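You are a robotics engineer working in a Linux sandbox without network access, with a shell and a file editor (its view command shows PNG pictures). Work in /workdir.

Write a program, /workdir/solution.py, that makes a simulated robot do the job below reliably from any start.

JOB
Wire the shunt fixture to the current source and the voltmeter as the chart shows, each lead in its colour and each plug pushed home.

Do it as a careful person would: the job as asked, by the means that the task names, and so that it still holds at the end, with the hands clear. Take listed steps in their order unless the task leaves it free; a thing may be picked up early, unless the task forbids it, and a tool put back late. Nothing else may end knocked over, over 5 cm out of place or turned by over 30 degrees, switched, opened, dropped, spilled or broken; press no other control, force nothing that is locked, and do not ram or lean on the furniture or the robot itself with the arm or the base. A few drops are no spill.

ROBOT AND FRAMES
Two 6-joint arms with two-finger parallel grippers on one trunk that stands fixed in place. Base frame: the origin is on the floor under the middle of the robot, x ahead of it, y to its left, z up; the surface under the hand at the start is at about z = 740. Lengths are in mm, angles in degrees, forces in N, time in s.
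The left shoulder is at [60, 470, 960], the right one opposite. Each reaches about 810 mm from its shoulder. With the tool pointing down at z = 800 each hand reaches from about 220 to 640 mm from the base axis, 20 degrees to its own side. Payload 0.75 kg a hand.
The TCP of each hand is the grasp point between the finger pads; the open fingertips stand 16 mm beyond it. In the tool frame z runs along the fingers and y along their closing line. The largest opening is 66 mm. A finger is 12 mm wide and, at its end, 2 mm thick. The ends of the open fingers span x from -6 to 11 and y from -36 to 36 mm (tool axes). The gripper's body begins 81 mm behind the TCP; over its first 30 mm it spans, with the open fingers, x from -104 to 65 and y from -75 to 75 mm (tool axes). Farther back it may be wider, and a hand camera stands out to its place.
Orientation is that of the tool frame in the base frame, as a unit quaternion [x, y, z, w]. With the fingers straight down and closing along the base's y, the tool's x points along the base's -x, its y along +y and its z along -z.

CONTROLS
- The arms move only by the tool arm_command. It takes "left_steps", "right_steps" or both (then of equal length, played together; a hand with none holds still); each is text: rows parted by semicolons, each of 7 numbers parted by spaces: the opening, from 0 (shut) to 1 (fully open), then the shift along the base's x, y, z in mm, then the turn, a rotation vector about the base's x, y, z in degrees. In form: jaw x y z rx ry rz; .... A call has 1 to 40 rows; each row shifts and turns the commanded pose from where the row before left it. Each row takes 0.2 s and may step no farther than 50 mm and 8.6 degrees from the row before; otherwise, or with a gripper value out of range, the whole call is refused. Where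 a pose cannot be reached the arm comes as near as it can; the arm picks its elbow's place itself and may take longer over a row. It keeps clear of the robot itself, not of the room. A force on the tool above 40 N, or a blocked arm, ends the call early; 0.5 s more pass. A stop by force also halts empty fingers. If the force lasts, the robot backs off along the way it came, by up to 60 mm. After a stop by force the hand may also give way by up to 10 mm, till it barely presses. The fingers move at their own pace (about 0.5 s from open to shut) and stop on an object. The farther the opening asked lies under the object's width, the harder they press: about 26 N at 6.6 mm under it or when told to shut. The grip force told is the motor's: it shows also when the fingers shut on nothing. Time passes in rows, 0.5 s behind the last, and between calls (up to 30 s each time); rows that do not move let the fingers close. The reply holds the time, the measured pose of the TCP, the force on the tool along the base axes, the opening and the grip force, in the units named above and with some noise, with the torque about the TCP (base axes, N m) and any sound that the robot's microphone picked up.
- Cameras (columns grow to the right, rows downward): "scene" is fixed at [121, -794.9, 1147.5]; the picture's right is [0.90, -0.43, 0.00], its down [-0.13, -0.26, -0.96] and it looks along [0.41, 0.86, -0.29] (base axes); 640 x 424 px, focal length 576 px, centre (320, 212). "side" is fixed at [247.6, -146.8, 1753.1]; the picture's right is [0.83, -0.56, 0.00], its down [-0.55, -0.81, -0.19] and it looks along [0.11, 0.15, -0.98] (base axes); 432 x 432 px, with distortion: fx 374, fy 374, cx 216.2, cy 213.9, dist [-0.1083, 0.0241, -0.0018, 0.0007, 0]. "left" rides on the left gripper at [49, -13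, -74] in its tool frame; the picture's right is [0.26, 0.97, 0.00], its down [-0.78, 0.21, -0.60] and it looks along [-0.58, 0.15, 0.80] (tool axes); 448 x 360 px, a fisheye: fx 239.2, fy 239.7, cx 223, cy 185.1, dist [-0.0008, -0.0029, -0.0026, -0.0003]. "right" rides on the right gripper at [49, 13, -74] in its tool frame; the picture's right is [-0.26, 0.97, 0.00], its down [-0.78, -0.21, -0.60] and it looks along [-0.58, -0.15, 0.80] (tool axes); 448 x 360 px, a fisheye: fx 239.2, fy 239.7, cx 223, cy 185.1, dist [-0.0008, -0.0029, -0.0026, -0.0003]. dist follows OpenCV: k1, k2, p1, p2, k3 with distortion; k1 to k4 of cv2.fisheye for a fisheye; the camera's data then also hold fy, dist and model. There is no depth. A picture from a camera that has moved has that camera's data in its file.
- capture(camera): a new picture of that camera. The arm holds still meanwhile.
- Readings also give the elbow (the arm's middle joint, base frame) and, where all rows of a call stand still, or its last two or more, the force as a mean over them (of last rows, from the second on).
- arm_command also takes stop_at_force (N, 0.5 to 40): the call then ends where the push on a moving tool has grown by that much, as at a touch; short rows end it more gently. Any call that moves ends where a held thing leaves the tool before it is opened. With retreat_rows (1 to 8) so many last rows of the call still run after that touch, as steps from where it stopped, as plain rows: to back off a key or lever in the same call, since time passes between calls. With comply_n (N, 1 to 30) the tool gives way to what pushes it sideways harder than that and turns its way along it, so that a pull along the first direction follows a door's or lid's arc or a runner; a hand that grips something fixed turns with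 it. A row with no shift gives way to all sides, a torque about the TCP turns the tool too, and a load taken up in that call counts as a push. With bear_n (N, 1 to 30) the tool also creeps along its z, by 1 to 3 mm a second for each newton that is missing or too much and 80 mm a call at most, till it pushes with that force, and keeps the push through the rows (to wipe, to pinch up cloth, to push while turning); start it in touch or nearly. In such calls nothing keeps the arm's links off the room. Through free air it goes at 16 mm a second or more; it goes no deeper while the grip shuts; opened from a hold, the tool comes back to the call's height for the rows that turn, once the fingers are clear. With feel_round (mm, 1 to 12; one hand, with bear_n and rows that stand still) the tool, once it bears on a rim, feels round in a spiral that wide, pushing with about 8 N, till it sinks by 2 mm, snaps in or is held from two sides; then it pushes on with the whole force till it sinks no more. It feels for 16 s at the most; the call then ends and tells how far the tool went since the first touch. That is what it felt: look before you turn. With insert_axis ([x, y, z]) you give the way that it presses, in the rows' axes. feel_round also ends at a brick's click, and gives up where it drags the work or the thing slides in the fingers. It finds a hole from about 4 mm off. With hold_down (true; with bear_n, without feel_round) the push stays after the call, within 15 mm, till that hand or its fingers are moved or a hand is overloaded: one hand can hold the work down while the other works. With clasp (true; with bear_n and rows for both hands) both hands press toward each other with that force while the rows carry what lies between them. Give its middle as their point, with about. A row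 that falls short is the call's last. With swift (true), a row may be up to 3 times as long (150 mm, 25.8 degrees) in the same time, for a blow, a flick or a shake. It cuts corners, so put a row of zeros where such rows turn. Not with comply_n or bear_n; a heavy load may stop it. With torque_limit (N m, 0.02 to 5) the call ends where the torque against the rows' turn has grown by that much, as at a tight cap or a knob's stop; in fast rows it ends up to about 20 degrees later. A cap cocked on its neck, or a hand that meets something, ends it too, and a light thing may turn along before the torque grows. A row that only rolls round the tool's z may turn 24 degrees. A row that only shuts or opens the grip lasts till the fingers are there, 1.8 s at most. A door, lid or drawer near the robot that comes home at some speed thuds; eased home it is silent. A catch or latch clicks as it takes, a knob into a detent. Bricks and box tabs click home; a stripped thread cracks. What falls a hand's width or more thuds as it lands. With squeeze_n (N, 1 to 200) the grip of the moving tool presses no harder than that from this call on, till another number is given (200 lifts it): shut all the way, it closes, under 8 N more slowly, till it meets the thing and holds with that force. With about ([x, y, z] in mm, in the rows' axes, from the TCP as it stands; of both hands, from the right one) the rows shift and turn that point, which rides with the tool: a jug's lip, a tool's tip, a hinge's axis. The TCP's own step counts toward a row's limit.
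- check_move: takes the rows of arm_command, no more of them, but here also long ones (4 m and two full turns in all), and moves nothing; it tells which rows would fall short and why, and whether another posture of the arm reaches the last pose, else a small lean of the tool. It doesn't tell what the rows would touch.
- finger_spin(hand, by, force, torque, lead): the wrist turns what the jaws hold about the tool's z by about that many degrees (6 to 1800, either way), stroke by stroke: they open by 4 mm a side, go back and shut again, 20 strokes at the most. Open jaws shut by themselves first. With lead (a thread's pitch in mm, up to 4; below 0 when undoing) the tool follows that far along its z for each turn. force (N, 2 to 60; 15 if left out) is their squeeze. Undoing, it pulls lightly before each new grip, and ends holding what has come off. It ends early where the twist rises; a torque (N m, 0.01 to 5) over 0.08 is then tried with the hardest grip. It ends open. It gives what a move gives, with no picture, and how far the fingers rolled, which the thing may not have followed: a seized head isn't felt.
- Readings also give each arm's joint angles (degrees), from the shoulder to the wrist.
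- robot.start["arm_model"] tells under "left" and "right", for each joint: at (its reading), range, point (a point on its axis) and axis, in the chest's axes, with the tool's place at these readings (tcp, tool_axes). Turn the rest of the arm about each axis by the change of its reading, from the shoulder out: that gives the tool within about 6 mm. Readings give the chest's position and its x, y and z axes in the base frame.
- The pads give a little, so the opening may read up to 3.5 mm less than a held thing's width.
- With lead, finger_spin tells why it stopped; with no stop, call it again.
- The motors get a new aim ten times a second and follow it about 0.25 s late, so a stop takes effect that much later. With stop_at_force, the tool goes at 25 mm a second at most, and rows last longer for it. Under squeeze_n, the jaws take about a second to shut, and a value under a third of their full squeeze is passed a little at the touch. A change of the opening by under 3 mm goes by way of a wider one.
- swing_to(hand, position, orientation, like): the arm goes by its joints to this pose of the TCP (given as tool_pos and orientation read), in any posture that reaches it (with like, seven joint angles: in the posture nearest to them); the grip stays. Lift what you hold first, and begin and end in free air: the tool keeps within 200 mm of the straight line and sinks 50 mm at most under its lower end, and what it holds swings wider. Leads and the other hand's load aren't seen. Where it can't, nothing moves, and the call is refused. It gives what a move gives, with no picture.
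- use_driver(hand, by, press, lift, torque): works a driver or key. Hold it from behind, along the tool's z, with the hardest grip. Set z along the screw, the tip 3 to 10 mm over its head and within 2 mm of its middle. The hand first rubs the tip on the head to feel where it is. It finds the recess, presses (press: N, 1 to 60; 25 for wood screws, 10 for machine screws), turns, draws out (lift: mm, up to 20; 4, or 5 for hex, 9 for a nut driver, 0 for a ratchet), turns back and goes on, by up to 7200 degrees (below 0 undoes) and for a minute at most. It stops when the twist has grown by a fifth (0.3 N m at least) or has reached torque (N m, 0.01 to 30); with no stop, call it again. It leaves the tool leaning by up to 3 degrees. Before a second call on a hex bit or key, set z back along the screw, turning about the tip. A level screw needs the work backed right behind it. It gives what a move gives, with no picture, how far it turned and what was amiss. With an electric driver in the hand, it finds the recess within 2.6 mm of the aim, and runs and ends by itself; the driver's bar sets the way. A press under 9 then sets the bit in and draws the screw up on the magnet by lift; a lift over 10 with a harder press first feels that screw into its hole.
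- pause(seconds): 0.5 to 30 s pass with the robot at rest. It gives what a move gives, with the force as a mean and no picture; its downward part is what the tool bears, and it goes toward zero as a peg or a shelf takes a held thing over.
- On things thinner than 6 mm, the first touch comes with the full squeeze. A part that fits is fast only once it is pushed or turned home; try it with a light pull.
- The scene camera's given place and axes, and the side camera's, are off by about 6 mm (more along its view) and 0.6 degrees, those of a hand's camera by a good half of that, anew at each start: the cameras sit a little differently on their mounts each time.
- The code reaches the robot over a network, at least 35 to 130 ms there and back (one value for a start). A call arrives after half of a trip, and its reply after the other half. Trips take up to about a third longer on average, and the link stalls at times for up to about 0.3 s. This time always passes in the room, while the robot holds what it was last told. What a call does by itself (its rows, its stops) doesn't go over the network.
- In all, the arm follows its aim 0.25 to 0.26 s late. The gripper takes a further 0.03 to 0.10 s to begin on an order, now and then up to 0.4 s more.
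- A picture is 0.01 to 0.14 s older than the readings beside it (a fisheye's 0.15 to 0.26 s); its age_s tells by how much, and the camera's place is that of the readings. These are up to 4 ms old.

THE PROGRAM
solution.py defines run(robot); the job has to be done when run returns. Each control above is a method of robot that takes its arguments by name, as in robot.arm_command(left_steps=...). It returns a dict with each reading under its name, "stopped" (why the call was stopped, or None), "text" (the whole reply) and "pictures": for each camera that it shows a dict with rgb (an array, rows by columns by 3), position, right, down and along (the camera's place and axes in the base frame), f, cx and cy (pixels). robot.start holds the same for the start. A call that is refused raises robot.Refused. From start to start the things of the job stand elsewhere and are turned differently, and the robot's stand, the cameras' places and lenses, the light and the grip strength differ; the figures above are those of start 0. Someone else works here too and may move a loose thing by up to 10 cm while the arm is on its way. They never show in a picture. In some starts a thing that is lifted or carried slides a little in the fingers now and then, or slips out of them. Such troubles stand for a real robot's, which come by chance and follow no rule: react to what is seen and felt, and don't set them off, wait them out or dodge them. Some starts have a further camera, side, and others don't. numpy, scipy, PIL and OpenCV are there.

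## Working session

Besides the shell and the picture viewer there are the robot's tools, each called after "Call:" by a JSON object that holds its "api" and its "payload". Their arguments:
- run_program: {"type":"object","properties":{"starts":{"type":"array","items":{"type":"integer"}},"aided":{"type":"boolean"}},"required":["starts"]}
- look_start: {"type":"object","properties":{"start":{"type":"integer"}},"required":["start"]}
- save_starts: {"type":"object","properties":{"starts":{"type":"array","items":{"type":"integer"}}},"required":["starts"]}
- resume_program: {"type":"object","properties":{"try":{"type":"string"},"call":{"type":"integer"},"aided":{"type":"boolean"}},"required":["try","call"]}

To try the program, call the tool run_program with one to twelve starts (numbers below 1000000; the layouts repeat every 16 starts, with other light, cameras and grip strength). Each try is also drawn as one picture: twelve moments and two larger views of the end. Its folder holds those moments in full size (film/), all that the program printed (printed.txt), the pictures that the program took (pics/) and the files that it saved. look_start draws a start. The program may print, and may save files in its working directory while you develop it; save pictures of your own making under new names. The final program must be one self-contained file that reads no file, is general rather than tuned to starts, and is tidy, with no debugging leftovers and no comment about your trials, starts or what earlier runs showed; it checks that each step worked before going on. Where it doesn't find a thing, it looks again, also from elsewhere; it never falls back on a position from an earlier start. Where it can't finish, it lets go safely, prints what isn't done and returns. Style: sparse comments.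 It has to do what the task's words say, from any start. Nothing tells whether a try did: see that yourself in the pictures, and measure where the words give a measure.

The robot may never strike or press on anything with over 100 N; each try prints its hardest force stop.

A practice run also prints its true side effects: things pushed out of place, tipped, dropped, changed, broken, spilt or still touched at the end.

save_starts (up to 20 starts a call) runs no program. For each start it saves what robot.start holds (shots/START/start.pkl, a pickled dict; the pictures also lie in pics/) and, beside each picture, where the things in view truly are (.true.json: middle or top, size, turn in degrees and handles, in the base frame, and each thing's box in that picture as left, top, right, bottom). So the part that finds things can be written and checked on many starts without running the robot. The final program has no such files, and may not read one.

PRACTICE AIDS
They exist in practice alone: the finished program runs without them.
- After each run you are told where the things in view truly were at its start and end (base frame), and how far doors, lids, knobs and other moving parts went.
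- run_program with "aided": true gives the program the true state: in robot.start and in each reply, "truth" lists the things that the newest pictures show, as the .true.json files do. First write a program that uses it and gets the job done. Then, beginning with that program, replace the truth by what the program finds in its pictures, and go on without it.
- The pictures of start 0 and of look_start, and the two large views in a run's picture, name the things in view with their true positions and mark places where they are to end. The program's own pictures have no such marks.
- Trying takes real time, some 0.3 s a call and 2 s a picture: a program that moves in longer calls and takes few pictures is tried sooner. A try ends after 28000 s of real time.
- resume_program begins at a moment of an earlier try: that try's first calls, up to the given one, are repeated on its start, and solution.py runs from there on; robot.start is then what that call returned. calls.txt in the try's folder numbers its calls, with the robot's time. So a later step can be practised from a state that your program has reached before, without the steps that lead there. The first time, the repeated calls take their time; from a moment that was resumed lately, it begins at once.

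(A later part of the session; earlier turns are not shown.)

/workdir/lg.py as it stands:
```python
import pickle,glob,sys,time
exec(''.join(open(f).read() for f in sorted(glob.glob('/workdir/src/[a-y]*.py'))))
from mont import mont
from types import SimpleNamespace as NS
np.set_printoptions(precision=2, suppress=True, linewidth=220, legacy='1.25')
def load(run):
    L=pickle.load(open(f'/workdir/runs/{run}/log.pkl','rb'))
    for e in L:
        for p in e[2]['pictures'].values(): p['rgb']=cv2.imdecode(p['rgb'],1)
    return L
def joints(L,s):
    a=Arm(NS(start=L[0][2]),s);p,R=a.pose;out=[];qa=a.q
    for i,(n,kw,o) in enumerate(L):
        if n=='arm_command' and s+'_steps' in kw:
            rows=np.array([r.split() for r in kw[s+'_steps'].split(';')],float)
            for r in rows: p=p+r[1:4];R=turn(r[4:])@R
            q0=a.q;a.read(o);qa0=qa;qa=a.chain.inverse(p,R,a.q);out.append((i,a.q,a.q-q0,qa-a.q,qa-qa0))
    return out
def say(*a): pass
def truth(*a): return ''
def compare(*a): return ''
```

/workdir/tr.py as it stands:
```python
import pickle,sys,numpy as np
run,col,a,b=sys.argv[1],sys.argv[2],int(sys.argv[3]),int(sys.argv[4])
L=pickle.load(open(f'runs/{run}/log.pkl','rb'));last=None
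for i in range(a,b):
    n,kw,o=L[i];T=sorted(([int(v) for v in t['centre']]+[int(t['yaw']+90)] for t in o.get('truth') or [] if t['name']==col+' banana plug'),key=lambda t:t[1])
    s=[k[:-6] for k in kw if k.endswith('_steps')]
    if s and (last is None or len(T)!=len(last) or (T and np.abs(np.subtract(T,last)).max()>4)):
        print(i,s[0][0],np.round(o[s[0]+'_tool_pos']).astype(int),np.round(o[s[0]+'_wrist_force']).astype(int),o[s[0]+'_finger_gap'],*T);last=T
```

```bash
cd /workdir && grep -vE 'sight|mount|find|approach|held|push|carry|check' runs/016_start9/out.txt | cut -c1-210 | head -90
```

```text
27 MOVE miss [ 1.36 -4.24 13.06]
38 calibrated [1.15 0.37 0.58 0.8  0.77 0.63 0.43 0.54 1.26 1.07 0.5 ] [array([ 1.78, -0.2 ,  0.32, -3.21, -0.34, -1.88]), array([-0.09,  0.16,  0.06, -0.76,  2.71, -0.02])] [(array([491.89, 145.64, 740.  ]), -
47 loose red(390,-66,10 q0.96) red(400,-113,11 q0.94) red-extra(330,-330,177 q0.05 FALSE) blu(428,38,-0 q0.98) blu(429,87,0 q0.89) yel(411,-178,13 q0.94) yel(421,-225,12 q0.88) bla(342,113,-20 q0.86) bla(359,15
47 plan D(lr 1.1) MINUS(ll 0.1) COM(rr 0.4) C(ll 0.6) PLUS(ll 5.8) A(rr 1.5) B(rr 3.4) VOLTS(rr 0.1)
47 ===== D [341.72 113.14 745.93 -20.36  -1.2 ] left right
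50 hover [341.72 113.14 745.93 -20.36  -1.2 ] 0 [[342.36, 113.52, 746.03, -20.9, 0.13, 0.87], [359.35, 158.56, 746.36, -20.47, -1.01, 0.74], [339.33, 153.21, 770.42, -12.04, -16.93, 0.48]]
50 grasp cost 0.00 back 4 roll 0.0 room 11.4 11.4 pitch 0 landing None
54 over [ 1.03  0.16 -0.58]
56 down [-2.01  0.03  1.21] 22.9
58 grip [-2.44 -0.17  1.2 ] 11.3
63 cover 0 
63 spot [426.   -30.   745.93   0.     0.  ] -2.95 None
75 lay [426.   -30.   745.93   0.     0.  ] -4.0 [-0.65  1.8   1.02] 11.3
81 MOVE miss [ 0.39 -2.81 13.09]
85 hover [426.   -30.   745.93   0.     0.  ] 0 [[422.75, -27.18, 746.35, -9.14, -0.05, 0.97]]
85 grasp cost 0.02 back 4 roll 0.0 room 11.4 11.4 pitch 0 landing None
89 over [-0.1  -1.09 -0.66]
91 down [-0.19 -0.25  0.64] 23.3
93 grip [0.47 0.96 2.11] 11.0
98 cover 0 
111 heard snap
126 loose red(388,-65,12 q0.97) red(397,-112,11 q0.96) red-extra(363,-68,178 q0.42 FALSE) blu(437,88,21 q0.93) blu(453,45,28 q0.78) yel(409,-177,13 q0.89) yel(420,-224,13 q0.89) bla(333,134,62 q0.78) bla-extra(
126 plan MINUS(ll 0.1) COM(lr 1.9) C(ll 0.8) PLUS(ll 6.1) A(rr 1.5) B(rr 3.5) VOLTS(rr 0.1)
126 ===== MINUS [332.98 134.   746.22  61.74   0.55] left left
129 hover [332.98 134.   746.22  61.74   0.55] 0 [[334.07, 134.22, 746.43, 61.51, 0.16, 0.87]]
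129 grasp cost 0.00 back 4 roll 0.0 room 11.4 11.4 pitch 0 landing None
133 over [ 0.05  1.15 -0.29]
136 down [ 0.88 -1.46  1.48] 23.3
138 grip [-0.03 -1.73  1.56] 11.1
143 cover 0 
159 heard snap
173 loose red(398,-112,9 q0.96) red(388,-65,10 q0.92) blu(437,88,24 q0.87) blu(455,46,30 q0.74) yel(409,-177,13 q0.94) yel(420,-224,13 q0.93)
173 plan COM(lr 1.9) C(ll 0.8) PLUS(ll 5.9) A(rr 1.5) B(rr 3.5) VOLTS(rr 0.1)
173 ===== COM [454.91  45.73 745.69  29.79  -3.48] left right
177 hover [454.91  45.73 745.69  29.79  -3.48] 0 [[455.76, 43.93, 746.06, 28.51, -1.1, 0.81], [437.85, 87.47, 745.48, 25.72, -0.46, 0.74]]
177 grasp cost 0.00 back 4 roll -4.0 room 11.4 11.4 pitch 0 landing None
181 over [-0.92  0.64  0.09]
183 down [-1.84  0.39  1.15] 23.8
185 grip [-1.59  0.82  2.47] 10.9
190 cover 0 
190 spot [410.    -6.   745.93   0.     0.  ] -1.94 None
196 lay [410.    -6.   745.93   0.     0.  ] 0.0 [-0.15 -1.46  2.64] 10.9
204 MOVE miss [ -0.79  -1.31 -12.94]
207 hover [410.    -6.   745.93   0.     0.  ] 0 [[410.41, -7.94, 745.97, 0.23, -0.07, 0.97], [420.53, 77.97, 745.06, 14.71, -0.91, 0.94]]
207 grasp cost 0.00 back 4 roll 0.0 room 11.4 11.4 pitch 0 landing None
211 over [0.13 0.03 0.6 ]
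213 down [-0.95  0.86  0.7 ] 22.8
215 grip [-0.87  0.56  1.24] 11.0
220 cover 0 
225 heard pop
238 heard snap
252 loose red(399,-113,9 q0.93) red(390,-65,13 q0.72) red-extra(328,-329,-180 q0.10 FALSE) blu(399,6,114 q1.00) yel(421,-225,12 q0.93) yel(409,-178,13 q0.89)
252 FISH C right [391.68  14.04 745.93 119.62   0.  ] 120
257 grasp cost 1.26 back 115 roll -12.0 room 7.4 7.4 pitch 0 landing None
261 over [-0.1  -1.23 -0.01]
263 down [-0.08 -0.48  0.18] 15.4
265 grip [0.79 0.77 1.85] 11.1
265 SETBACK the fingers did not close on the lead alone
278 loose red(398,-112,12 q0.99) red(389,-65,13 q0.74) red-extra(362,-68,179 q0.43 FALSE) red-extra(313,-343,68 q0.09 FALSE) blu(399,6,112 q0.93) yel(409,-177,13 q0.96) yel(421,-225,11 q0.89)
278 FISH C right [392.28  14.81 745.93 115.53   0.  ] 120
282 grasp cost 2.65 back 115 roll -10.0 room 7.4 7.4 pitch 0 landing None
286 over [ 0.37 -1.96 -0.74]
288 down [ 0.69 -1.22  0.1 ] 15.6
290 grip [ 1.71 -0.01  0.35] 10.9
290 SETBACK the fingers did not close on the lead alone
295 MOVE miss [-1.72  2.47 11.91]
303 loose red(397,-112,12 q0.93) red(389,-66,10 q0.72) blu(401,6,115 q0.99) yel(409,-177,13 q0.95) yel(420,-224,13 q0.89)
303 SETBACK the blue cable cannot be followed
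309 MOVE miss [-1.3  -0.5  12.23]
312 loose red(398,-112,12 q0.97) red(388,-65,11 q0.64) red-extra(361,-69,-179 q0.44 FALSE) red-extra(315,-339,67 q0.06 FALSE) blu(401,6,115 q1.00) yel(410,-177,13 q0.94) yel(421,-224,13 q0.85) yel-extra(382,-17
312 plan PLUS(ll 13.0) A(rr 10.0) B(rr 12.8) VOLTS(rr 8.3)
312 ===== PLUS [387.74 -65.31 746.08  10.66  -0.23] left left
318 hover [387.74 -65.31 746.08  10.66  -0.23] 0 [[397.43, -113.29, 745.57, 10.84, -0.32, 0.87], [387.96, -65.77, 745.79, 11.1, -1.55, 0.76]]
318 grasp cost 0.39 back 4 roll -12.0 room 11.4 11.4 pitch 0 landing -5
323 over [-0.6   0.42 -0.71]
327 down [-0.37 -2.78  2.33] 23.0
329 grip [-0.66 -2.53  1.89] 11.0
334 cover 0 
353 heard snap
366 loose red(388,-101,-48 q0.92) blu(400,7,115 q0.95) yel(421,-224,13 q0.96) yel(409,-177,13 q0.92)
366 plan A(rr 9.8) B(rr 12.8) VOLTS(rr 8.3)
366 ===== A [ 388.5  -101.23  745.78  -48.43   -1.24] right right
369 hover [ 388.5  -101.23  745.78  -48.43   -1.24] 0 [[387.48, -101.61, 745.68, -50.21, -1.38, 0.96]]
369 grasp cost 0.00 back 4 roll 0.0 room 11.4 11.4 pitch 0 landing None
373 over [-0.63  0.02  0.7 ]
375 down [1.12 1.23 1.49] 22.9
377 grip [2.1  0.83 1.68] 11.3
378 heard snap
382 cover 0 
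398 heard snap
```

View /workdir/runs/016_start9/film.png

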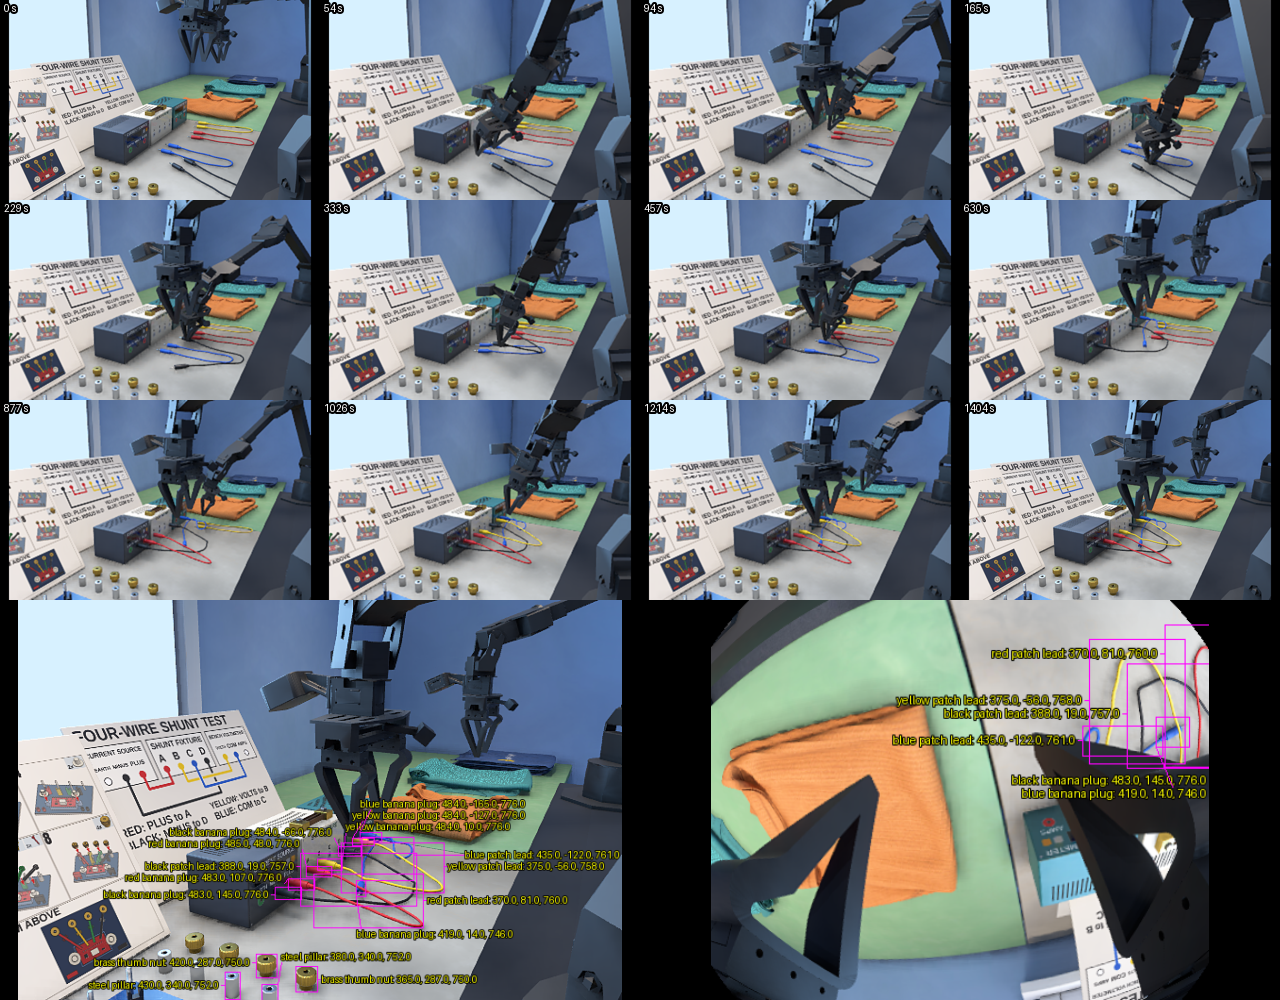

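```bash
cd /workdir && cat shm.py; python3 - <<'E'
import pickle
L=pickle.load(open('runs/016_start9/log.pkl','rb'))
print([i for i,e in enumerate(L) if e[0]=='capture' and 190<i<320])
E
python3 tr.py 016_start9 blue 165 256 | head -40; sed -n 1,268p src/c_plug.py
```

```text
from lg import *
# shm.py RUN cols scale start:idx ...
ims=[];lab=[];C={}
for a in sys.argv[4:]:
    s,i=a.split(':');i=int(i)
    if s not in C: C={s:pickle.load(open(f'/workdir/runs/{sys.argv[1]}_start{s}/log.pkl','rb'))}
    L=C[s]
    while not L[i][2]['pictures'] or i==0: i+=1
    ims.append(cv2.imdecode(list(L[i][2]['pictures'].values())[0]['rgb'],1)[::-1,::-1,::-1].copy());lab.append(f'{s}:{i}')
mont(ims,int(sys.argv[2]),'v/a.png',float(sys.argv[3]),lab)
[207, 220, 228, 230, 232, 234, 244, 246, 248, 252, 257, 272, 274, 278, 282, 297, 299, 303, 306, 308, 312, 318]
166 l [325 148 930] [ 6 -7 -1] 66.0 [463, 45, 746, 29] [445, 88, 746, 26]
187 l [439  40 762] [  9 -12  -6] 10.9 [445, 36, 751, 29] [444, 87, 746, 28]
188 l [421  33 764] [ 10 -13  -6] 10.9 [428, 28, 753, 29] [443, 86, 746, 30]
189 l [422  30 812] [ 1  0 -6] 10.9 [430, 26, 802, 29] [438, 82, 746, 22]
191 l [414  29 812] [ 10 -16  -4] 10.9 [421, 25, 802, 29] [438, 82, 746, 22]
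192 l [413  15 812] [-5  9  2] 10.9 [420, 10, 801, 15] [433, 80, 746, 20]
193 l [412   1 810] [-7 12  3] 10.9 [419, -6, 798, 1] [429, 78, 746, 17]
194 l [411   2 784] [ 1 -2  2] 10.9 [418, -5, 772, 0] [428, 77, 746, 15]
195 l [411   1 767] [-8 11  3] 10.9 [418, -6, 756, 1] [428, 77, 746, 14]
196 l [412   0 757] [-2  3  5] 10.9 [418, -8, 746, 1] [428, 77, 746, 14]
217 r [388   6 768] [ 8 13 -6] 11.0 [401, -6, 753, 0] [425, 76, 746, 11]
218 r [367   3 768] [ 5 10 -5] 11.0 [380, -8, 753, 0] [419, 74, 746, 4]
219 r [368   6 817] [ 1  1 -6] 11.0 [380, -5, 802, 0] [419, 75, 746, 3]
221 r [367 -17 818] [ 7 12 -4] 11.0 [379, -29, 803, 0] [419, 75, 746, 3]
222 r [368 -39 818] [ 6 13 -4] 11.0 [380, -51, 804, 0] [418, 74, 746, 9]
223 r [370 -61 819] [ 7 11 -5] 11.0 [382, -72, 805, 0] [417, 73, 746, 15]
224 r [372 -80 823] [10 15 -7] 11.0 [385, -90, 809, 0] [417, 72, 746, 20]
225 r [ 367 -115  813] [ 4  7 -6] 11.0 [380, -126, 799, 0] [403, 36, 746, 264]
226 r [ 370 -131  818] [ 5  8 -4] 11.0 [382, -142, 805, 0] [402, 25, 746, 262]
227 r [ 372 -154  818] [ 4  6 -5] 11.0 [385, -165, 805, 1] [400, 6, 746, 263]
229 r [ 429 -157  786] [-5 -5  2] 11.0 [439, -167, 772, 0] [399, 12, 747, -88]
231 r [ 447 -154  789] [-6 -5  2] 11.0 [457, -163, 775, 0] [401, 12, 746, -71]
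233 r [ 455 -156  790] [-6 -5  3] 11.0 [465, -166, 775, 0] [401, 11, 746, -71]
235 r [ 463 -156  790] [-8 -7  0] 11.0 [473, -165, 775, 0] [402, 10, 746, -69]
236 r [ 469 -156  790] [-14  -8   4] 11.0 [478, -165, 775, 0] [402, 9, 746, -69]
238 r [ 475 -156  790] [-23 -10   6] 11.0 [484, -165, 776, 0] [403, 7, 746, -66]
TINT = {'red': (1, -.5, -.5), 'blue': (-.5, -.5, 1), 'yellow': (.5, .5, -1), 'black': (-1, -.5, -.3)}
# Ways for a plug to rest, as height and pitch: flat on the table, or propped up on cables.
RESTS = ((0, 0), (4, -17), (9, -30), (8, 5), (18, 20), (18, -8))


def plug_solids(centre, axis, tail=0.):
    """Body and neck of a plug, with its pin and so much cable."""
    across = unit(np.cross(axis, [.01, .02, 1]))
    ring = heading(np.arange(0, 360, 30.)) @ np.array([across, np.cross(axis, across), axis])
    parts = ((-BODY, BODY, RADIUS), (-NECK, -BODY, NECK_RADII[0]), (-NECK - tail, TIP, CABLE_RADIUS))
    return [np.vstack([centre + s * axis + radius * ring for s in (a, b)]) for a, b, radius in parts]


def plug_pose(x):
    return x[..., :3], heading(x[..., 3], x[..., 4])


class PlugFinder:
    """Fits the outline of a plug, x = (middle of the body, yaw, pitch), to a picture."""

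    def __init__(self, camera, colour, hidden=False):
        self.camera = camera
        self.tint = blur((np.sqrt(camera.rgb) if colour == 'black' else camera.rgb) @ np.float32(TINT[colour]), .7)
        self.grey = blur(camera.rgb.mean(2), .7)
        self.clear = np.where(hidden, 0, camera.clear).astype(np.float32)

    def outline(self, x):
        """Visible outline points as rows: along, radius, angle from the camera, outward along, outward across, on pin."""
        centre, axis = plug_pose(x)
        eye = self.camera.p - centre
        along = eye @ axis
        distance = np.linalg.norm(eye - along * axis)
        sides = ([(s, RADIUS, 0) for s in np.linspace(1 - BODY, BODY - 1, 11)]
                 + [(s, np.interp(-s, (BODY, NECK), NECK_RADII), 0) for s in np.linspace(1 - NECK, -BODY - 2, 5)]
                 + [(-NECK - s, CABLE_RADIUS, 0) for s in (2, 3.5, 5)]
                 + [(TIP - s, PIN_RADIUS, 1) for s in np.linspace(2.5, 11, 5)])
        rows = [(s, r, k * np.arccos(min(r / distance, 1)), 0, 1, pin) for s, r, pin in sides for k in (-1, 1)]
        for s, r, pin, angles in ((BODY, RADIUS, 0, np.linspace(-1.2, 1.2, 9)), (TIP - .5, .9, 1, (-.7, 0, .7)),
                                  (-BODY, RADIUS, 0, (-1.35, -1.2, -1.05, -.9, .9, 1.05, 1.2, 1.35)),
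                                  (-NECK, NECK_RADII[1], 0, (-1.15, 1.15))):
            rows += [(s, r, a + np.pi * ((along - s) * s > 0), np.sign(s) * np.cos(a), abs(np.sin(a)) / 2, pin)
                     for a in angles]
        rows = np.array(rows)
        points = self.surface(x, rows)[0]
        sight = points[:, None] - centre + unit(self.camera.p - points)[:, None] * np.arange(.5, 40, .5)[:, None]
        s = sight @ axis
        radius = np.interp(s, [-45, -44, -NECK - .1, -NECK, -BODY - .1, -BODY, BODY, BODY + .1, TIP - 2, TIP - 1],
                           [-1, CABLE_RADIUS, CABLE_RADIUS, *NECK_RADII[::-1], RADIUS, RADIUS, PIN_RADIUS, PIN_RADIUS, -1])
        return rows[(np.linalg.norm(sight - s[..., None] * axis, axis=-1) > radius - .1).all(1)]

    def surface(self, x, rows):
        """Points, tangents and outward directions of the outline rows."""
        centre, axis = plug_pose(x)
        eye = self.camera.p - centre
        facing = unit(eye - (eye * axis).sum(-1, keepdims=True) * axis)
        centre, axis, facing, across = (v[..., None, :] for v in (centre, axis, facing, np.cross(axis, facing)))
        s, r, angle, out_along, out_across = (rows[:, i, None] for i in range(5))
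        cos, sin = np.cos(angle), np.sin(angle)
        return (centre + s * axis + r * (cos * facing + sin * across),
                np.where(out_along == 0, axis, cos * across - sin * facing), out_along * axis + out_across * sin * across)

    def pixels(self, x, rows):
        points, tangents, outward = self.surface(x, rows)
        uv = self.camera.project(points)
        normal = unit(self.camera.project(points + .1 * tangents) - uv)[..., ::-1] * [1, -1]
        return uv, normal * np.sign(((self.camera.project(points + .1 * outward) - uv) * normal).sum(-1, keepdims=True))

    def edge(self, uv, normal, on_pin, half):
        inner, outer = uv - half * normal, uv + half * normal
        step = np.where(on_pin > 0, np.abs(sample(self.grey, inner) - sample(self.grey, outer)),
                        sample(self.tint, inner) - sample(self.tint, outer))
        return step * (sample(self.clear, uv) > .99)

    def search(self, x, changes):
        rows = self.outline(x)
        normal = self.pixels(x, rows)[1]
        uv = self.camera.project(self.surface(x + changes, rows)[0])
        return x + changes[np.tanh(self.edge(uv, normal, rows[:, 5], 1.5) / .15).mean(1).argmax()]

    def lying(self, x, height, pitch):
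        ray = self.camera.p - x[:3]
        x = x + np.r_[height * ray / ray[2], 0, pitch]
        changes = lattice(np.arange(-9, 9.1, 1.5), np.arange(-3, 3.1), [0], np.arange(-8, 8.1, 4), [0])
        changes[:, :3] = changes[:, :3] @ turn([0, 0, -x[3]])
        x, quality = self.refine(self.search(x, changes), x, (8, 8, 5, 15, 12) if height else (8, 8, 1, 15, 3))
        x[3] = (x[3] + 180) % 360 - 180
        return x, quality * (.9 if height else 1)

    def refine(self, x, expected, spread):
        """The fitted pose, and the share of its visible outline that lies on an edge."""
        prior = np.diag(np.array(spread, float) ** -2)
        for reach in (3, 2, 1.5):
            rows = self.outline(x)
            uv, normal = self.pixels(x, rows)
            steps, every = np.arange(-reach, reach + .01, .1), np.arange(len(rows))
            edge = self.edge(uv[:, None] + steps[:, None] * normal[:, None], normal[:, None], rows[:, 5:], .8)
            near = (edge * np.exp(-.5 * (steps / reach) ** 2)).argmax(1)
            peak = np.where(np.abs(np.arange(len(steps)) - near[:, None]) <= 4, edge, -1).argmax(1)
            strength = np.clip(edge[every, peak] / .06, 0, 1) * (peak > 0) * (peak < len(steps) - 1)
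            found = uv + steps[peak][:, None] * normal
            for _ in range(3):
                trials = x + np.vstack([np.zeros(5), .01 * np.eye(5)])
                misfit = ((self.camera.project(self.surface(trials, rows)[0]) - found) * normal).sum(-1)
                slope, misfit = (misfit[1:] - misfit[0]) / .01, misfit[0]
                weighted = slope * (strength * (1 - .4 * rows[:, 5])) ** 2 / (.36 + misfit ** 2)
                x = x - np.linalg.solve(weighted @ slope.T + prior, weighted @ misfit + prior @ (x - expected))
        visible = sample(self.clear, found) > .99
        good = strength * (np.abs(misfit) < 1) * visible
        part = np.where(rows[:, 3] != 0, 0, np.where(rows[:, 1] == RADIUS, 1, 2))
        worst = min(good[part == k].sum() / max((visible & (part == k)).sum(), 6) for k in range(3))
        return x, (worst + good.sum() / max(visible.sum(), .6 * len(rows))) / 2


class TableMap:
    """What a picture shows on the table, seen from above with 1 mm to a cell."""

    def __init__(self, camera, middle, half):
        self.camera = camera
        self.corner = np.r_[np.subtract(middle[:2], half), TABLE + RADIUS]
        shape = 2 * half[0] + 1, 2 * half[1] + 1
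        self.points = self.corner + lattice(range(shape[0]), range(shape[1]), [0]).reshape(*shape, 3)
        rgb, self.seen = camera.unwarp(self.points)
        self.seen &= np.linalg.norm(self.points - camera.p, axis=-1) < 400
        grey = rgb.mean(2)
        plain = self.seen & (np.ptp(rgb, axis=2) < .25 * grey)
        plain &= grey > .6 * (np.percentile(grey[plain], 70) if plain.any() else 0)
        weight = cv2.resize(plain.astype(np.float32), None, fx=.25, fy=.25, interpolation=cv2.INTER_AREA)[..., None]
        small = cv2.resize(rgb * plain[..., None], None, fx=.25, fy=.25, interpolation=cv2.INTER_AREA)
        table = ((blur(small, 5) + .001 * small.sum((0, 1)) / (weight.sum() + 1e-6))
                 / (blur(weight, 5)[..., None] + .001))
        ratio = rgb / (cv2.resize(table, shape[::-1]) + .01)
        red, green, blue = (ratio / (ratio.max(2, keepdims=True) + .05)).transpose(2, 0, 1)
        tints = {'red': red - np.maximum(green, blue) - .18, 'blue': np.minimum(blue - red, 1.5 * (blue - green)) - .26,
                 'yellow': np.minimum(green - blue, 1.5 * (green - .62 * red)) - .15, 'black': .68 - ratio[..., 0]}
        self.paint = {colour: np.clip(tint / .16, 0, 1) * self.seen for colour, tint in tints.items()}
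        coloured = self.paint['red'] + self.paint['blue'] + self.paint['yellow']
        self.paint['black'] *= np.clip((.95 - ratio.max(2)) / .2, 0, 1) * np.clip(1 - 1.5 * coloured, 0, 1)
        self.taken = np.max(list(self.paint.values()), axis=0)

    def covering(self, colour):
        """The cells that show a lead of another colour."""
        others = np.max([paint for other, paint in self.paint.items() if other != colour], axis=0) - self.paint[colour]
        return grow(~grow(others < .6, 1), 1)

    def plugs(self, colour, hints=()):
        """Plugs of a colour on the table, as (x, quality), the surest first; near a hint they may be propped up."""
        covering, cells = self.covering(colour), lattice(*[np.arange(-42., 43, 2)] * 2).reshape(43, 43, 2)
        paint, maybe = (cv2.resize(image.astype(np.float32), None, fx=.5, fy=.5, interpolation=cv2.INTER_AREA)
                        for image in (self.paint[colour], covering))
        maybe = np.maximum(paint, np.minimum(.6 * maybe, 3 * blur(paint, 2)))
        yaws, scores = np.arange(-180, 180, 7.5), []
        for yaw in yaws:
            s, r = cells @ heading(yaw)[:2], np.abs(cells @ heading(yaw + 90)[:2])
            inside = ((np.abs(s) < 14) & (r < 4.6), .8), ((s > -34) & (s < -16) & (r < 2), .2)
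            outside = (((np.abs(s) < 16) & (r > 9) & (r < 13), -.5), ((s > 21) & (s < 30) & (r < 6), -.25),
                       ((s > -38) & (s < -24) & (r > 5) & (r < 9), -.25))
            scores.append(sum(cv2.filter2D(image, -1, sum(w * part / part.sum() for part, w in parts).astype(np.float32))
                              for image, parts in ((maybe, inside), (paint, outside))))
        best, score, guesses = np.argmax(scores, axis=0), np.max(scores, axis=0), [self.shown(x) for x in hints]
        while score.max() > .45 and len(guesses) < 7:
            cell = np.unravel_index(score.argmax(), score.shape)
            guesses.append(np.r_[self.corner + [2 * cell[0] + .5, 2 * cell[1] + .5, 0], yaws[best[cell]], 0])
            s, r = self.around(guesses[-1])[:, :2 * len(score):2, :2 * score.shape[1]:2]
            score[(np.abs(s) < 22) & (np.abs(r) < 6)] = 0
        hidden, (u, v) = np.zeros_like(self.camera.clear), self.camera.project(self.points[covering]).round().astype(int).T
        hidden[v, u] = True
        finder, found = PlugFinder(self.camera, colour, grow(hidden, 1)), []
        for x in guesses:
            rests = RESTS if any(np.linalg.norm(x[:2] - hint[:2]) < 45 for hint in hints) else RESTS[:1]
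            fits = [max((finder.lying(x + [0, 0, 0, flip, 0], *rest) for rest in rests), key=second) for flip in (0, 180)]
            x, quality = max(((x, quality * self.likeness(x, colour, covering)) for x, quality in fits), key=second)
            if quality > .35:
                found.append((x, quality))
        return distinct(found)

    def shown(self, x):
        """The pose that a raised plug seems to have on the table."""
        centre, axis = plug_pose(x)
        rays = np.array([centre, centre + axis]) - self.camera.p
        centre, ahead = self.camera.p + rays * (self.corner[2] - self.camera.p[2]) / rays[:, 2:]
        return np.r_[centre, bearing(ahead - centre), 0]

    def around(self, x):
        """Each cell's place along and across a plug, in the plane that the plug lies in."""
        axes = turn(UP * x[3]) @ turn([0, -x[4], 0])
        eye, rays = (self.camera.p - x[:3]) @ axes, (self.points - self.camera.p) @ axes
        return (eye - rays * eye[2] / np.minimum(rays[..., 2:], -1)).transpose(2, 0, 1)[:2]

    def likeness(self, x, colour, covering):
        s, r = self.around(x)
        body, ahead = (np.abs(s) < 14) & (np.abs(r) < 5), (s > 21) & (s < 34) & (np.abs(r) < 6)
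        if not body.any() or not ahead.any():
            return 0.
        paint = self.paint[colour]
        return (paint[body].sum() / (1 - .7 * covering[body]).sum()
                * (1 - .6 * np.where(self.seen, paint, .4)[ahead].mean()))

    def painted(self, places, colour):
        return sample(self.paint[colour], places[:, 1::-1] - self.corner[1::-1])

    def trace(self, x, colour, steps=20, doubt=3):
        """Poses along a plug's neck and cable, 5 mm apart, each heading toward the plug; x may be off by doubt."""
        paint = blur(np.maximum(self.paint[colour], .4 * (self.covering(colour) | ~self.seen)).astype(np.float32), 1)
        x = self.shown(x)
        paths = np.array([[np.r_[x[:3] - 21 * heading(x[3]) + aside * heading(x[3] + 90), x[3] + bend, 0]]
                          for aside, bend in lattice(np.arange(-doubt, doubt + 1), np.arange(-5 - doubt, 6 + doubt, 8))])
        score, bends = sample(paint, (paths[:, 0, :3] - self.corner)[:, 1::-1]), np.arange(-12, 13, 4.)
        for _ in range(steps):
            paths, bend = np.repeat(paths, len(bends), 0), np.tile(bends, len(paths))
            step = paths[:, -1] + np.outer(bend, [0, 0, 0, 1, 0])
            step[:, :3] -= 5 * heading(step[:, 3])
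            score = np.repeat(score, len(bends)) + sample(paint, (step[:, :3] - self.corner)[:, 1::-1]) - (bend / 25) ** 2
            order = np.argsort(-score)
            keep = order[np.sort(np.unique((step[order] / [1, 1, 1, 4, 1]).round(), axis=0, return_index=True)[1])[:800]]
            paths, score = np.concatenate([paths, step[:, None]], 1)[keep], score[keep]
        paths[..., 3] = (paths[..., 3] + 180) % 360 - 180
        return paths[0]

    def crossed(self, x, colour, radius, start, end):
        """How much of another cable runs across this stretch of a plug or cable: about 1 for each."""
        s, r = self.around(x)
        band = (s > start) & (s < end)
        beside = min(self.taken[band & (np.abs(side * r - radius - 4) < 2)].sum() for side in (1, -1)) / 20
        return max(beside, self.covering(colour)[band & (np.abs(r) < radius + 1)].sum() / (10 * radius + 10))

    def clearance(self, x, colour, radius):
        """How crowded a grasp is, and how far to the left and right the fingertips come down most freely."""
        s, r = self.around(x)
        cost, sides = self.crossed(x, colour, radius, -7, 9), []
        for side in (1, -1):
            band = (np.abs(s - 1) < 8) & (side * r > radius + 1.5)
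            crowd, room = min((self.taken[band & (side * r < room + 4.5)].sum() / 150 + .025 * (radius + 5.5 - room), room)
                              for room in radius + np.array([1.5, 2.8, 4.2, 5.5]))
            cost += crowd
            sides.append(room)
        return cost, *sides

    def landing(self, x, colour):
        """How far to the left of a plug the shut fingers get in beside a cable that lies on it; None if none does."""
        s, r = self.around(x)
        across = r[self.covering(colour) & (np.abs(s) < 13) & (np.abs(r) < 10)]
        return min((0, -5, 5), key=lambda aside: (np.abs(across - aside) < 4).sum()) if len(across) > 15 else None


def distinct(plugs):
    kept = []
    for x, quality in sorted(plugs, key=second, reverse=True):
        offsets = [(x[:3] - other[:3]) @ turn([0, 0, other[3]]) for other, _ in kept]
        if not any(abs(along) < 25 and abs(across) < 8 for along, across, _ in offsets):
            kept.append((x, quality))
    return kept


def overlaid(camera, colour, x):
    """Along how many millimetres a cable of another colour lies on top of a held plug."""
    along, angle = np.meshgrid(np.arange(-15, 15.), np.radians(np.arange(-75, 76, 7.5)), indexing='ij')
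    top = np.stack([along, RADIUS * np.sin(angle), RADIUS * np.cos(angle)], -1)
    uv = camera.project(x[:3] + top @ (turn(UP * x[3]) @ turn([0, -x[4], 0])).T)
    red, green, blue = rgb = np.array([sample(plane, uv) for plane in blur(camera.rgb, .8).transpose(2, 0, 1)])
    bright = rgb.max(0) + .04
    rim = grow(~(camera.silhouette(plug_solids(*plug_pose(x))[:1]) & camera.clear), 2)
    shows = {'red': red - np.maximum(green, blue) > .35 * bright,
             'blue': np.minimum(blue - red, 1.5 * (blue - green)) > .48 * bright,
             'yellow': np.minimum(green - blue, 1.5 * (green - .62 * red)) > .25 * bright,
             'black': (np.ptp(rgb, axis=0) < .38 * bright) & (bright < .36) & (sample(rim * 1., uv) == 0)}
    return max((cells.sum(1) > 1).sum() for other, cells in shows.items() if other != colour)
```

```bash
cd /workdir && python3 shm.py 016 3 1 9:207 9:220 9:228 9:246 9:248 9:252
```

```text
(no output)
```

View /workdir/v/a.png

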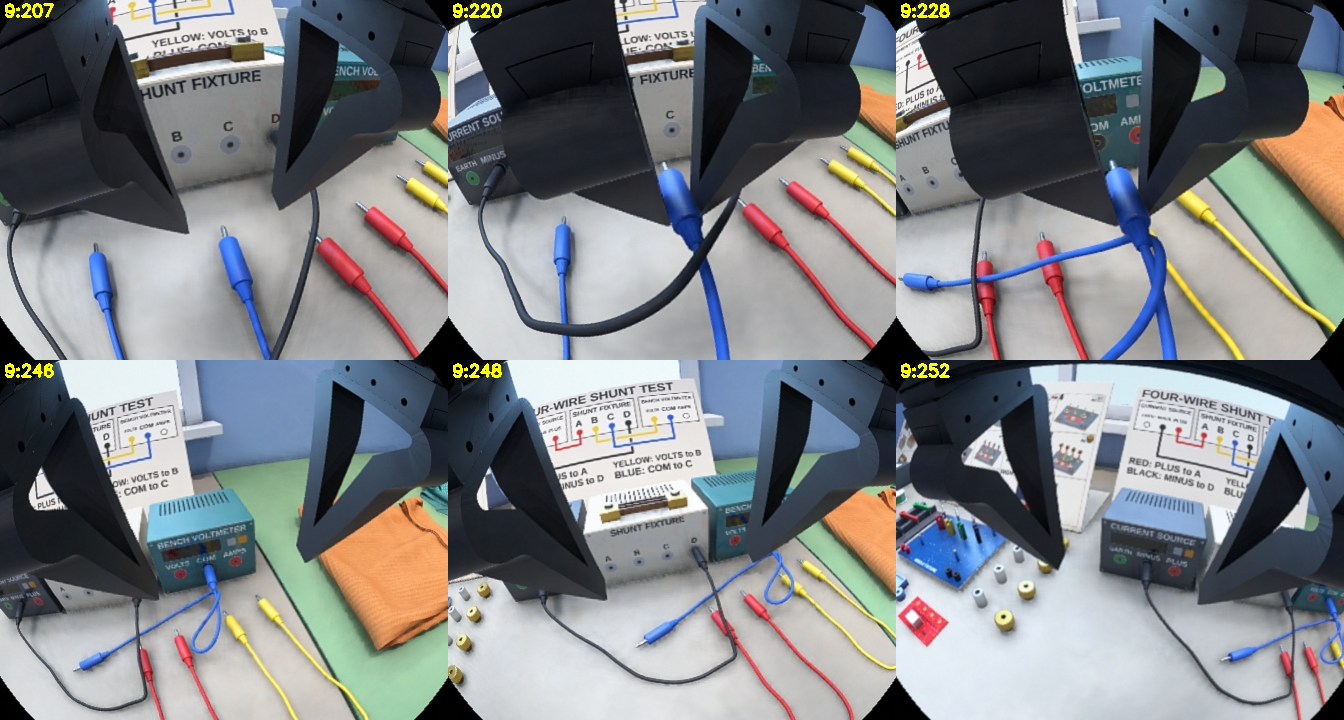

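```bash
cd /workdir && grep -E 'approach|SETBACK|=====|held' runs/016_start26/out.txt | awk '$1>110 && $1<160 || $1>430' | cut -c1-200 | head -70
```

```text
112 ===== A [427.44 -52.95 745.62 -31.82  -3.96] left left
130 held [  8.     0.   -12.45   0.    -0.46] 0.0
130 held fresh [  8.39   0.23 -12.36  -0.07   0.81] 0.87
135 held [  8.39   0.   -12.36  -0.     0.81] 0.0
135 held fresh [  7.86   0.25 -12.01  -0.11   1.18] 0.59
135 SETBACK socket A is not where it was
155 ===== A [409.53  47.57 745.42  -3.43  -4.7 ] left left
450 held [  4.     0.   -11.34   0.    -3.94] 0.0
450 held fresh [  4.61  -0.24 -11.04  -0.6   -5.18] 0.87
452 held [  4.61  -0.   -11.04  -0.    -5.18] 0.0
452 held fresh [  5.52  -0.49 -10.39   0.5    3.46] 0.56
452 SETBACK socket D is not where it was
471 ===== D [394.18 -67.41 745.55  -4.1   -5.29] right right
488 held [  4.     0.   -11.31   0.    -4.39] 0.0
488 held fresh [  3.12  -0.16 -10.89  -0.44  -5.46] 0.84
491 held [  3.12  -0.   -10.89  -0.    -5.46] 0.0
491 held fresh [  3.72  -0.24 -10.29   0.46  -0.06] 0.41
491 SETBACK socket D is not where it was
511 ===== MINUS [377.35 142.4  745.89  46.44  -1.71] left left
528 held [  4.     0.   -11.18   0.    -0.02] 0.0
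528 held fresh [  4.4   -0.13 -11.23   0.66  -1.32] 0.8
532 held [  4.4   -0.   -11.23   0.    -1.32] 0.0
532 held fresh [  4.85  -0.05 -11.71   0.56  -0.57] 0.72
532 approach 85 roll 0.0 match 0.92 miss [-85.36  -0.4   27.98] mouth [0.95 0.2  0.32] T [-113.1   -1.1   26.9] yaw 0 tilt 91 box [535.0, 150.0]
534 held [  4.88  -0.01 -11.79   0.7   -0.72] 0.72
534 approach 28 roll 0.0 match 0.94 miss [-29.83   3.49  -6.5 ] mouth [ 0.4  -0.89  1.18] T [-58.    2.9  -6.1] yaw 0 tilt 90 box [535.0, 150.0]
536 held [  4.93  -0.09 -11.86   0.37  -0.61] 0.34
536 held fresh [  4.93  -0.21 -11.82   0.03  -0.48] 0.42
536 approach 12 roll 0.0 match 0.93 miss [-11.45  -1.26  -0.08] mouth [-0.01 -1.05  1.16] T [-40.1  -1.7  -0.1] yaw 0 tilt 91 box [535.0, 150.0]
538 held [  4.96   0.06 -11.9    0.68  -0.68] 0.34
538 approach 4 roll 0.0 match 0.93 miss [-3.81  0.42  0.2 ] mouth [ 0.06 -1.24  1.17] T [-32.1   0.   -0.1] yaw 0 tilt 91 box [535.0, 150.0]
555 ===== D [386.46 -68.31 745.57 -38.66  -6.31] right right
571 held [  4.     0.   -10.96   0.    -6.3 ] 0.0
571 held fresh [  5.62  -0.64 -11.08  -0.55  -7.17] 0.77
575 held [  5.62  -0.   -11.08  -0.    -7.17] 0.0
575 held fresh [  6.3   -0.87 -10.44   0.36  -0.49] 0.5
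575 SETBACK socket D is not where it was
594 SETBACK the black cable cannot be followed
603 ===== D [386.94 -75.86 745.59 -48.14  -6.71] right right
619 held [  4.     0.   -10.86   0.    -7.24] 0.0
619 held fresh [  5.46  -0.48 -10.89  -0.33  -8.64] 0.79
624 held [  5.46  -0.   -10.89  -0.    -8.64] 0.0
624 held fresh [ 5.86 -1.26 -9.93 -0.73  0.43] 0.5
624 SETBACK socket D is not where it was
643 ===== D [381.   -73.45 745.27 -48.78  -8.68] right right
660 held [  4.     0.   -10.77   0.    -7.57] 0.0
660 held fresh [  4.51  -0.33 -10.48   0.04  -9.14] 0.74
665 held [  4.51  -0.   -10.48   0.    -9.14] 0.0
665 held fresh [ 5.04 -0.77 -9.31  0.6   0.69] 0.56
665 approach 85 roll 0.0 match 0.80 miss [-90.4   -5.57  36.88] mouth [ 6.9   5.01 -1.99] T [-113.     2.    29.9] yaw -1 tilt 89 box [553.0, -10.0]
667 held [ 5.45  0.01 -9.65  1.8  -2.09] 0.65
667 approach 28 roll 0.0 match 0.94 miss [-23.08   4.7   -8.11] mouth [-0.61  0.87  0.75] T [-54.    5.   -6.1] yaw -4 tilt 79 box [553.0, -10.0]
669 held [ 5.41  0.06 -9.98  1.58 -4.5 ] 0.66
669 approach 12 roll 0.0 match 0.94 miss [-12.33  -0.22  -2.32] mouth [0.   0.62 0.37] T [-43.    0.   -0.1] yaw -4 tilt 83 box [553.0, -10.0]
671 held [  5.12  -0.11 -10.16   0.87  -6.12] 0.65
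671 approach 4 roll 0.0 match 0.94 miss [-3.5  -0.77  0.18] mouth [-0.06  0.7   0.54] T [-34.    0.    1.9] yaw -4 tilt 85 box [553.0, -10.0]
679 held [  5.12  -0.   -10.16   0.    -6.12] 0.0
679 held fresh [  4.39  -0.28 -10.33   0.09  -9.21] 0.56
679 approach 85 roll 0.0 match 0.83 miss [-91.33  -5.11  15.23] mouth [ 5.15  4.16 -0.23] T [-116.     2.    17.9] yaw -3 tilt 87 box [553.0, -10.0]
681 held [  4.24  -0.29 -10.22  -0.11  -9.33] 0.7
681 approach 28 roll 0.0 match 0.92 miss [-23.07   2.38  -3.99] mouth [-0.81  0.88  0.63] T [-53.    4.   -3.1] yaw -1 tilt 90 box [553.0, -10.0]
683 held [  4.19  -0.29 -10.23  -0.13  -9.54] 0.68
683 approach 12 roll 0.0 match 0.93 miss [-13.13   0.72  -0.68] mouth [-0.36  0.87  0.61] T [-43.    2.    0.9] yaw -1 tilt 90 box [553.0, -10.0]
685 held [  4.23  -0.24 -10.23   0.03  -9.39] 0.63
685 approach 4 roll 0.0 match 0.93 miss [-4.95  0.15  0.07] mouth [0.28 0.6  0.61] T [-35.    1.    0.9] yaw -1 tilt 90 box [553.0, -10.0]
```

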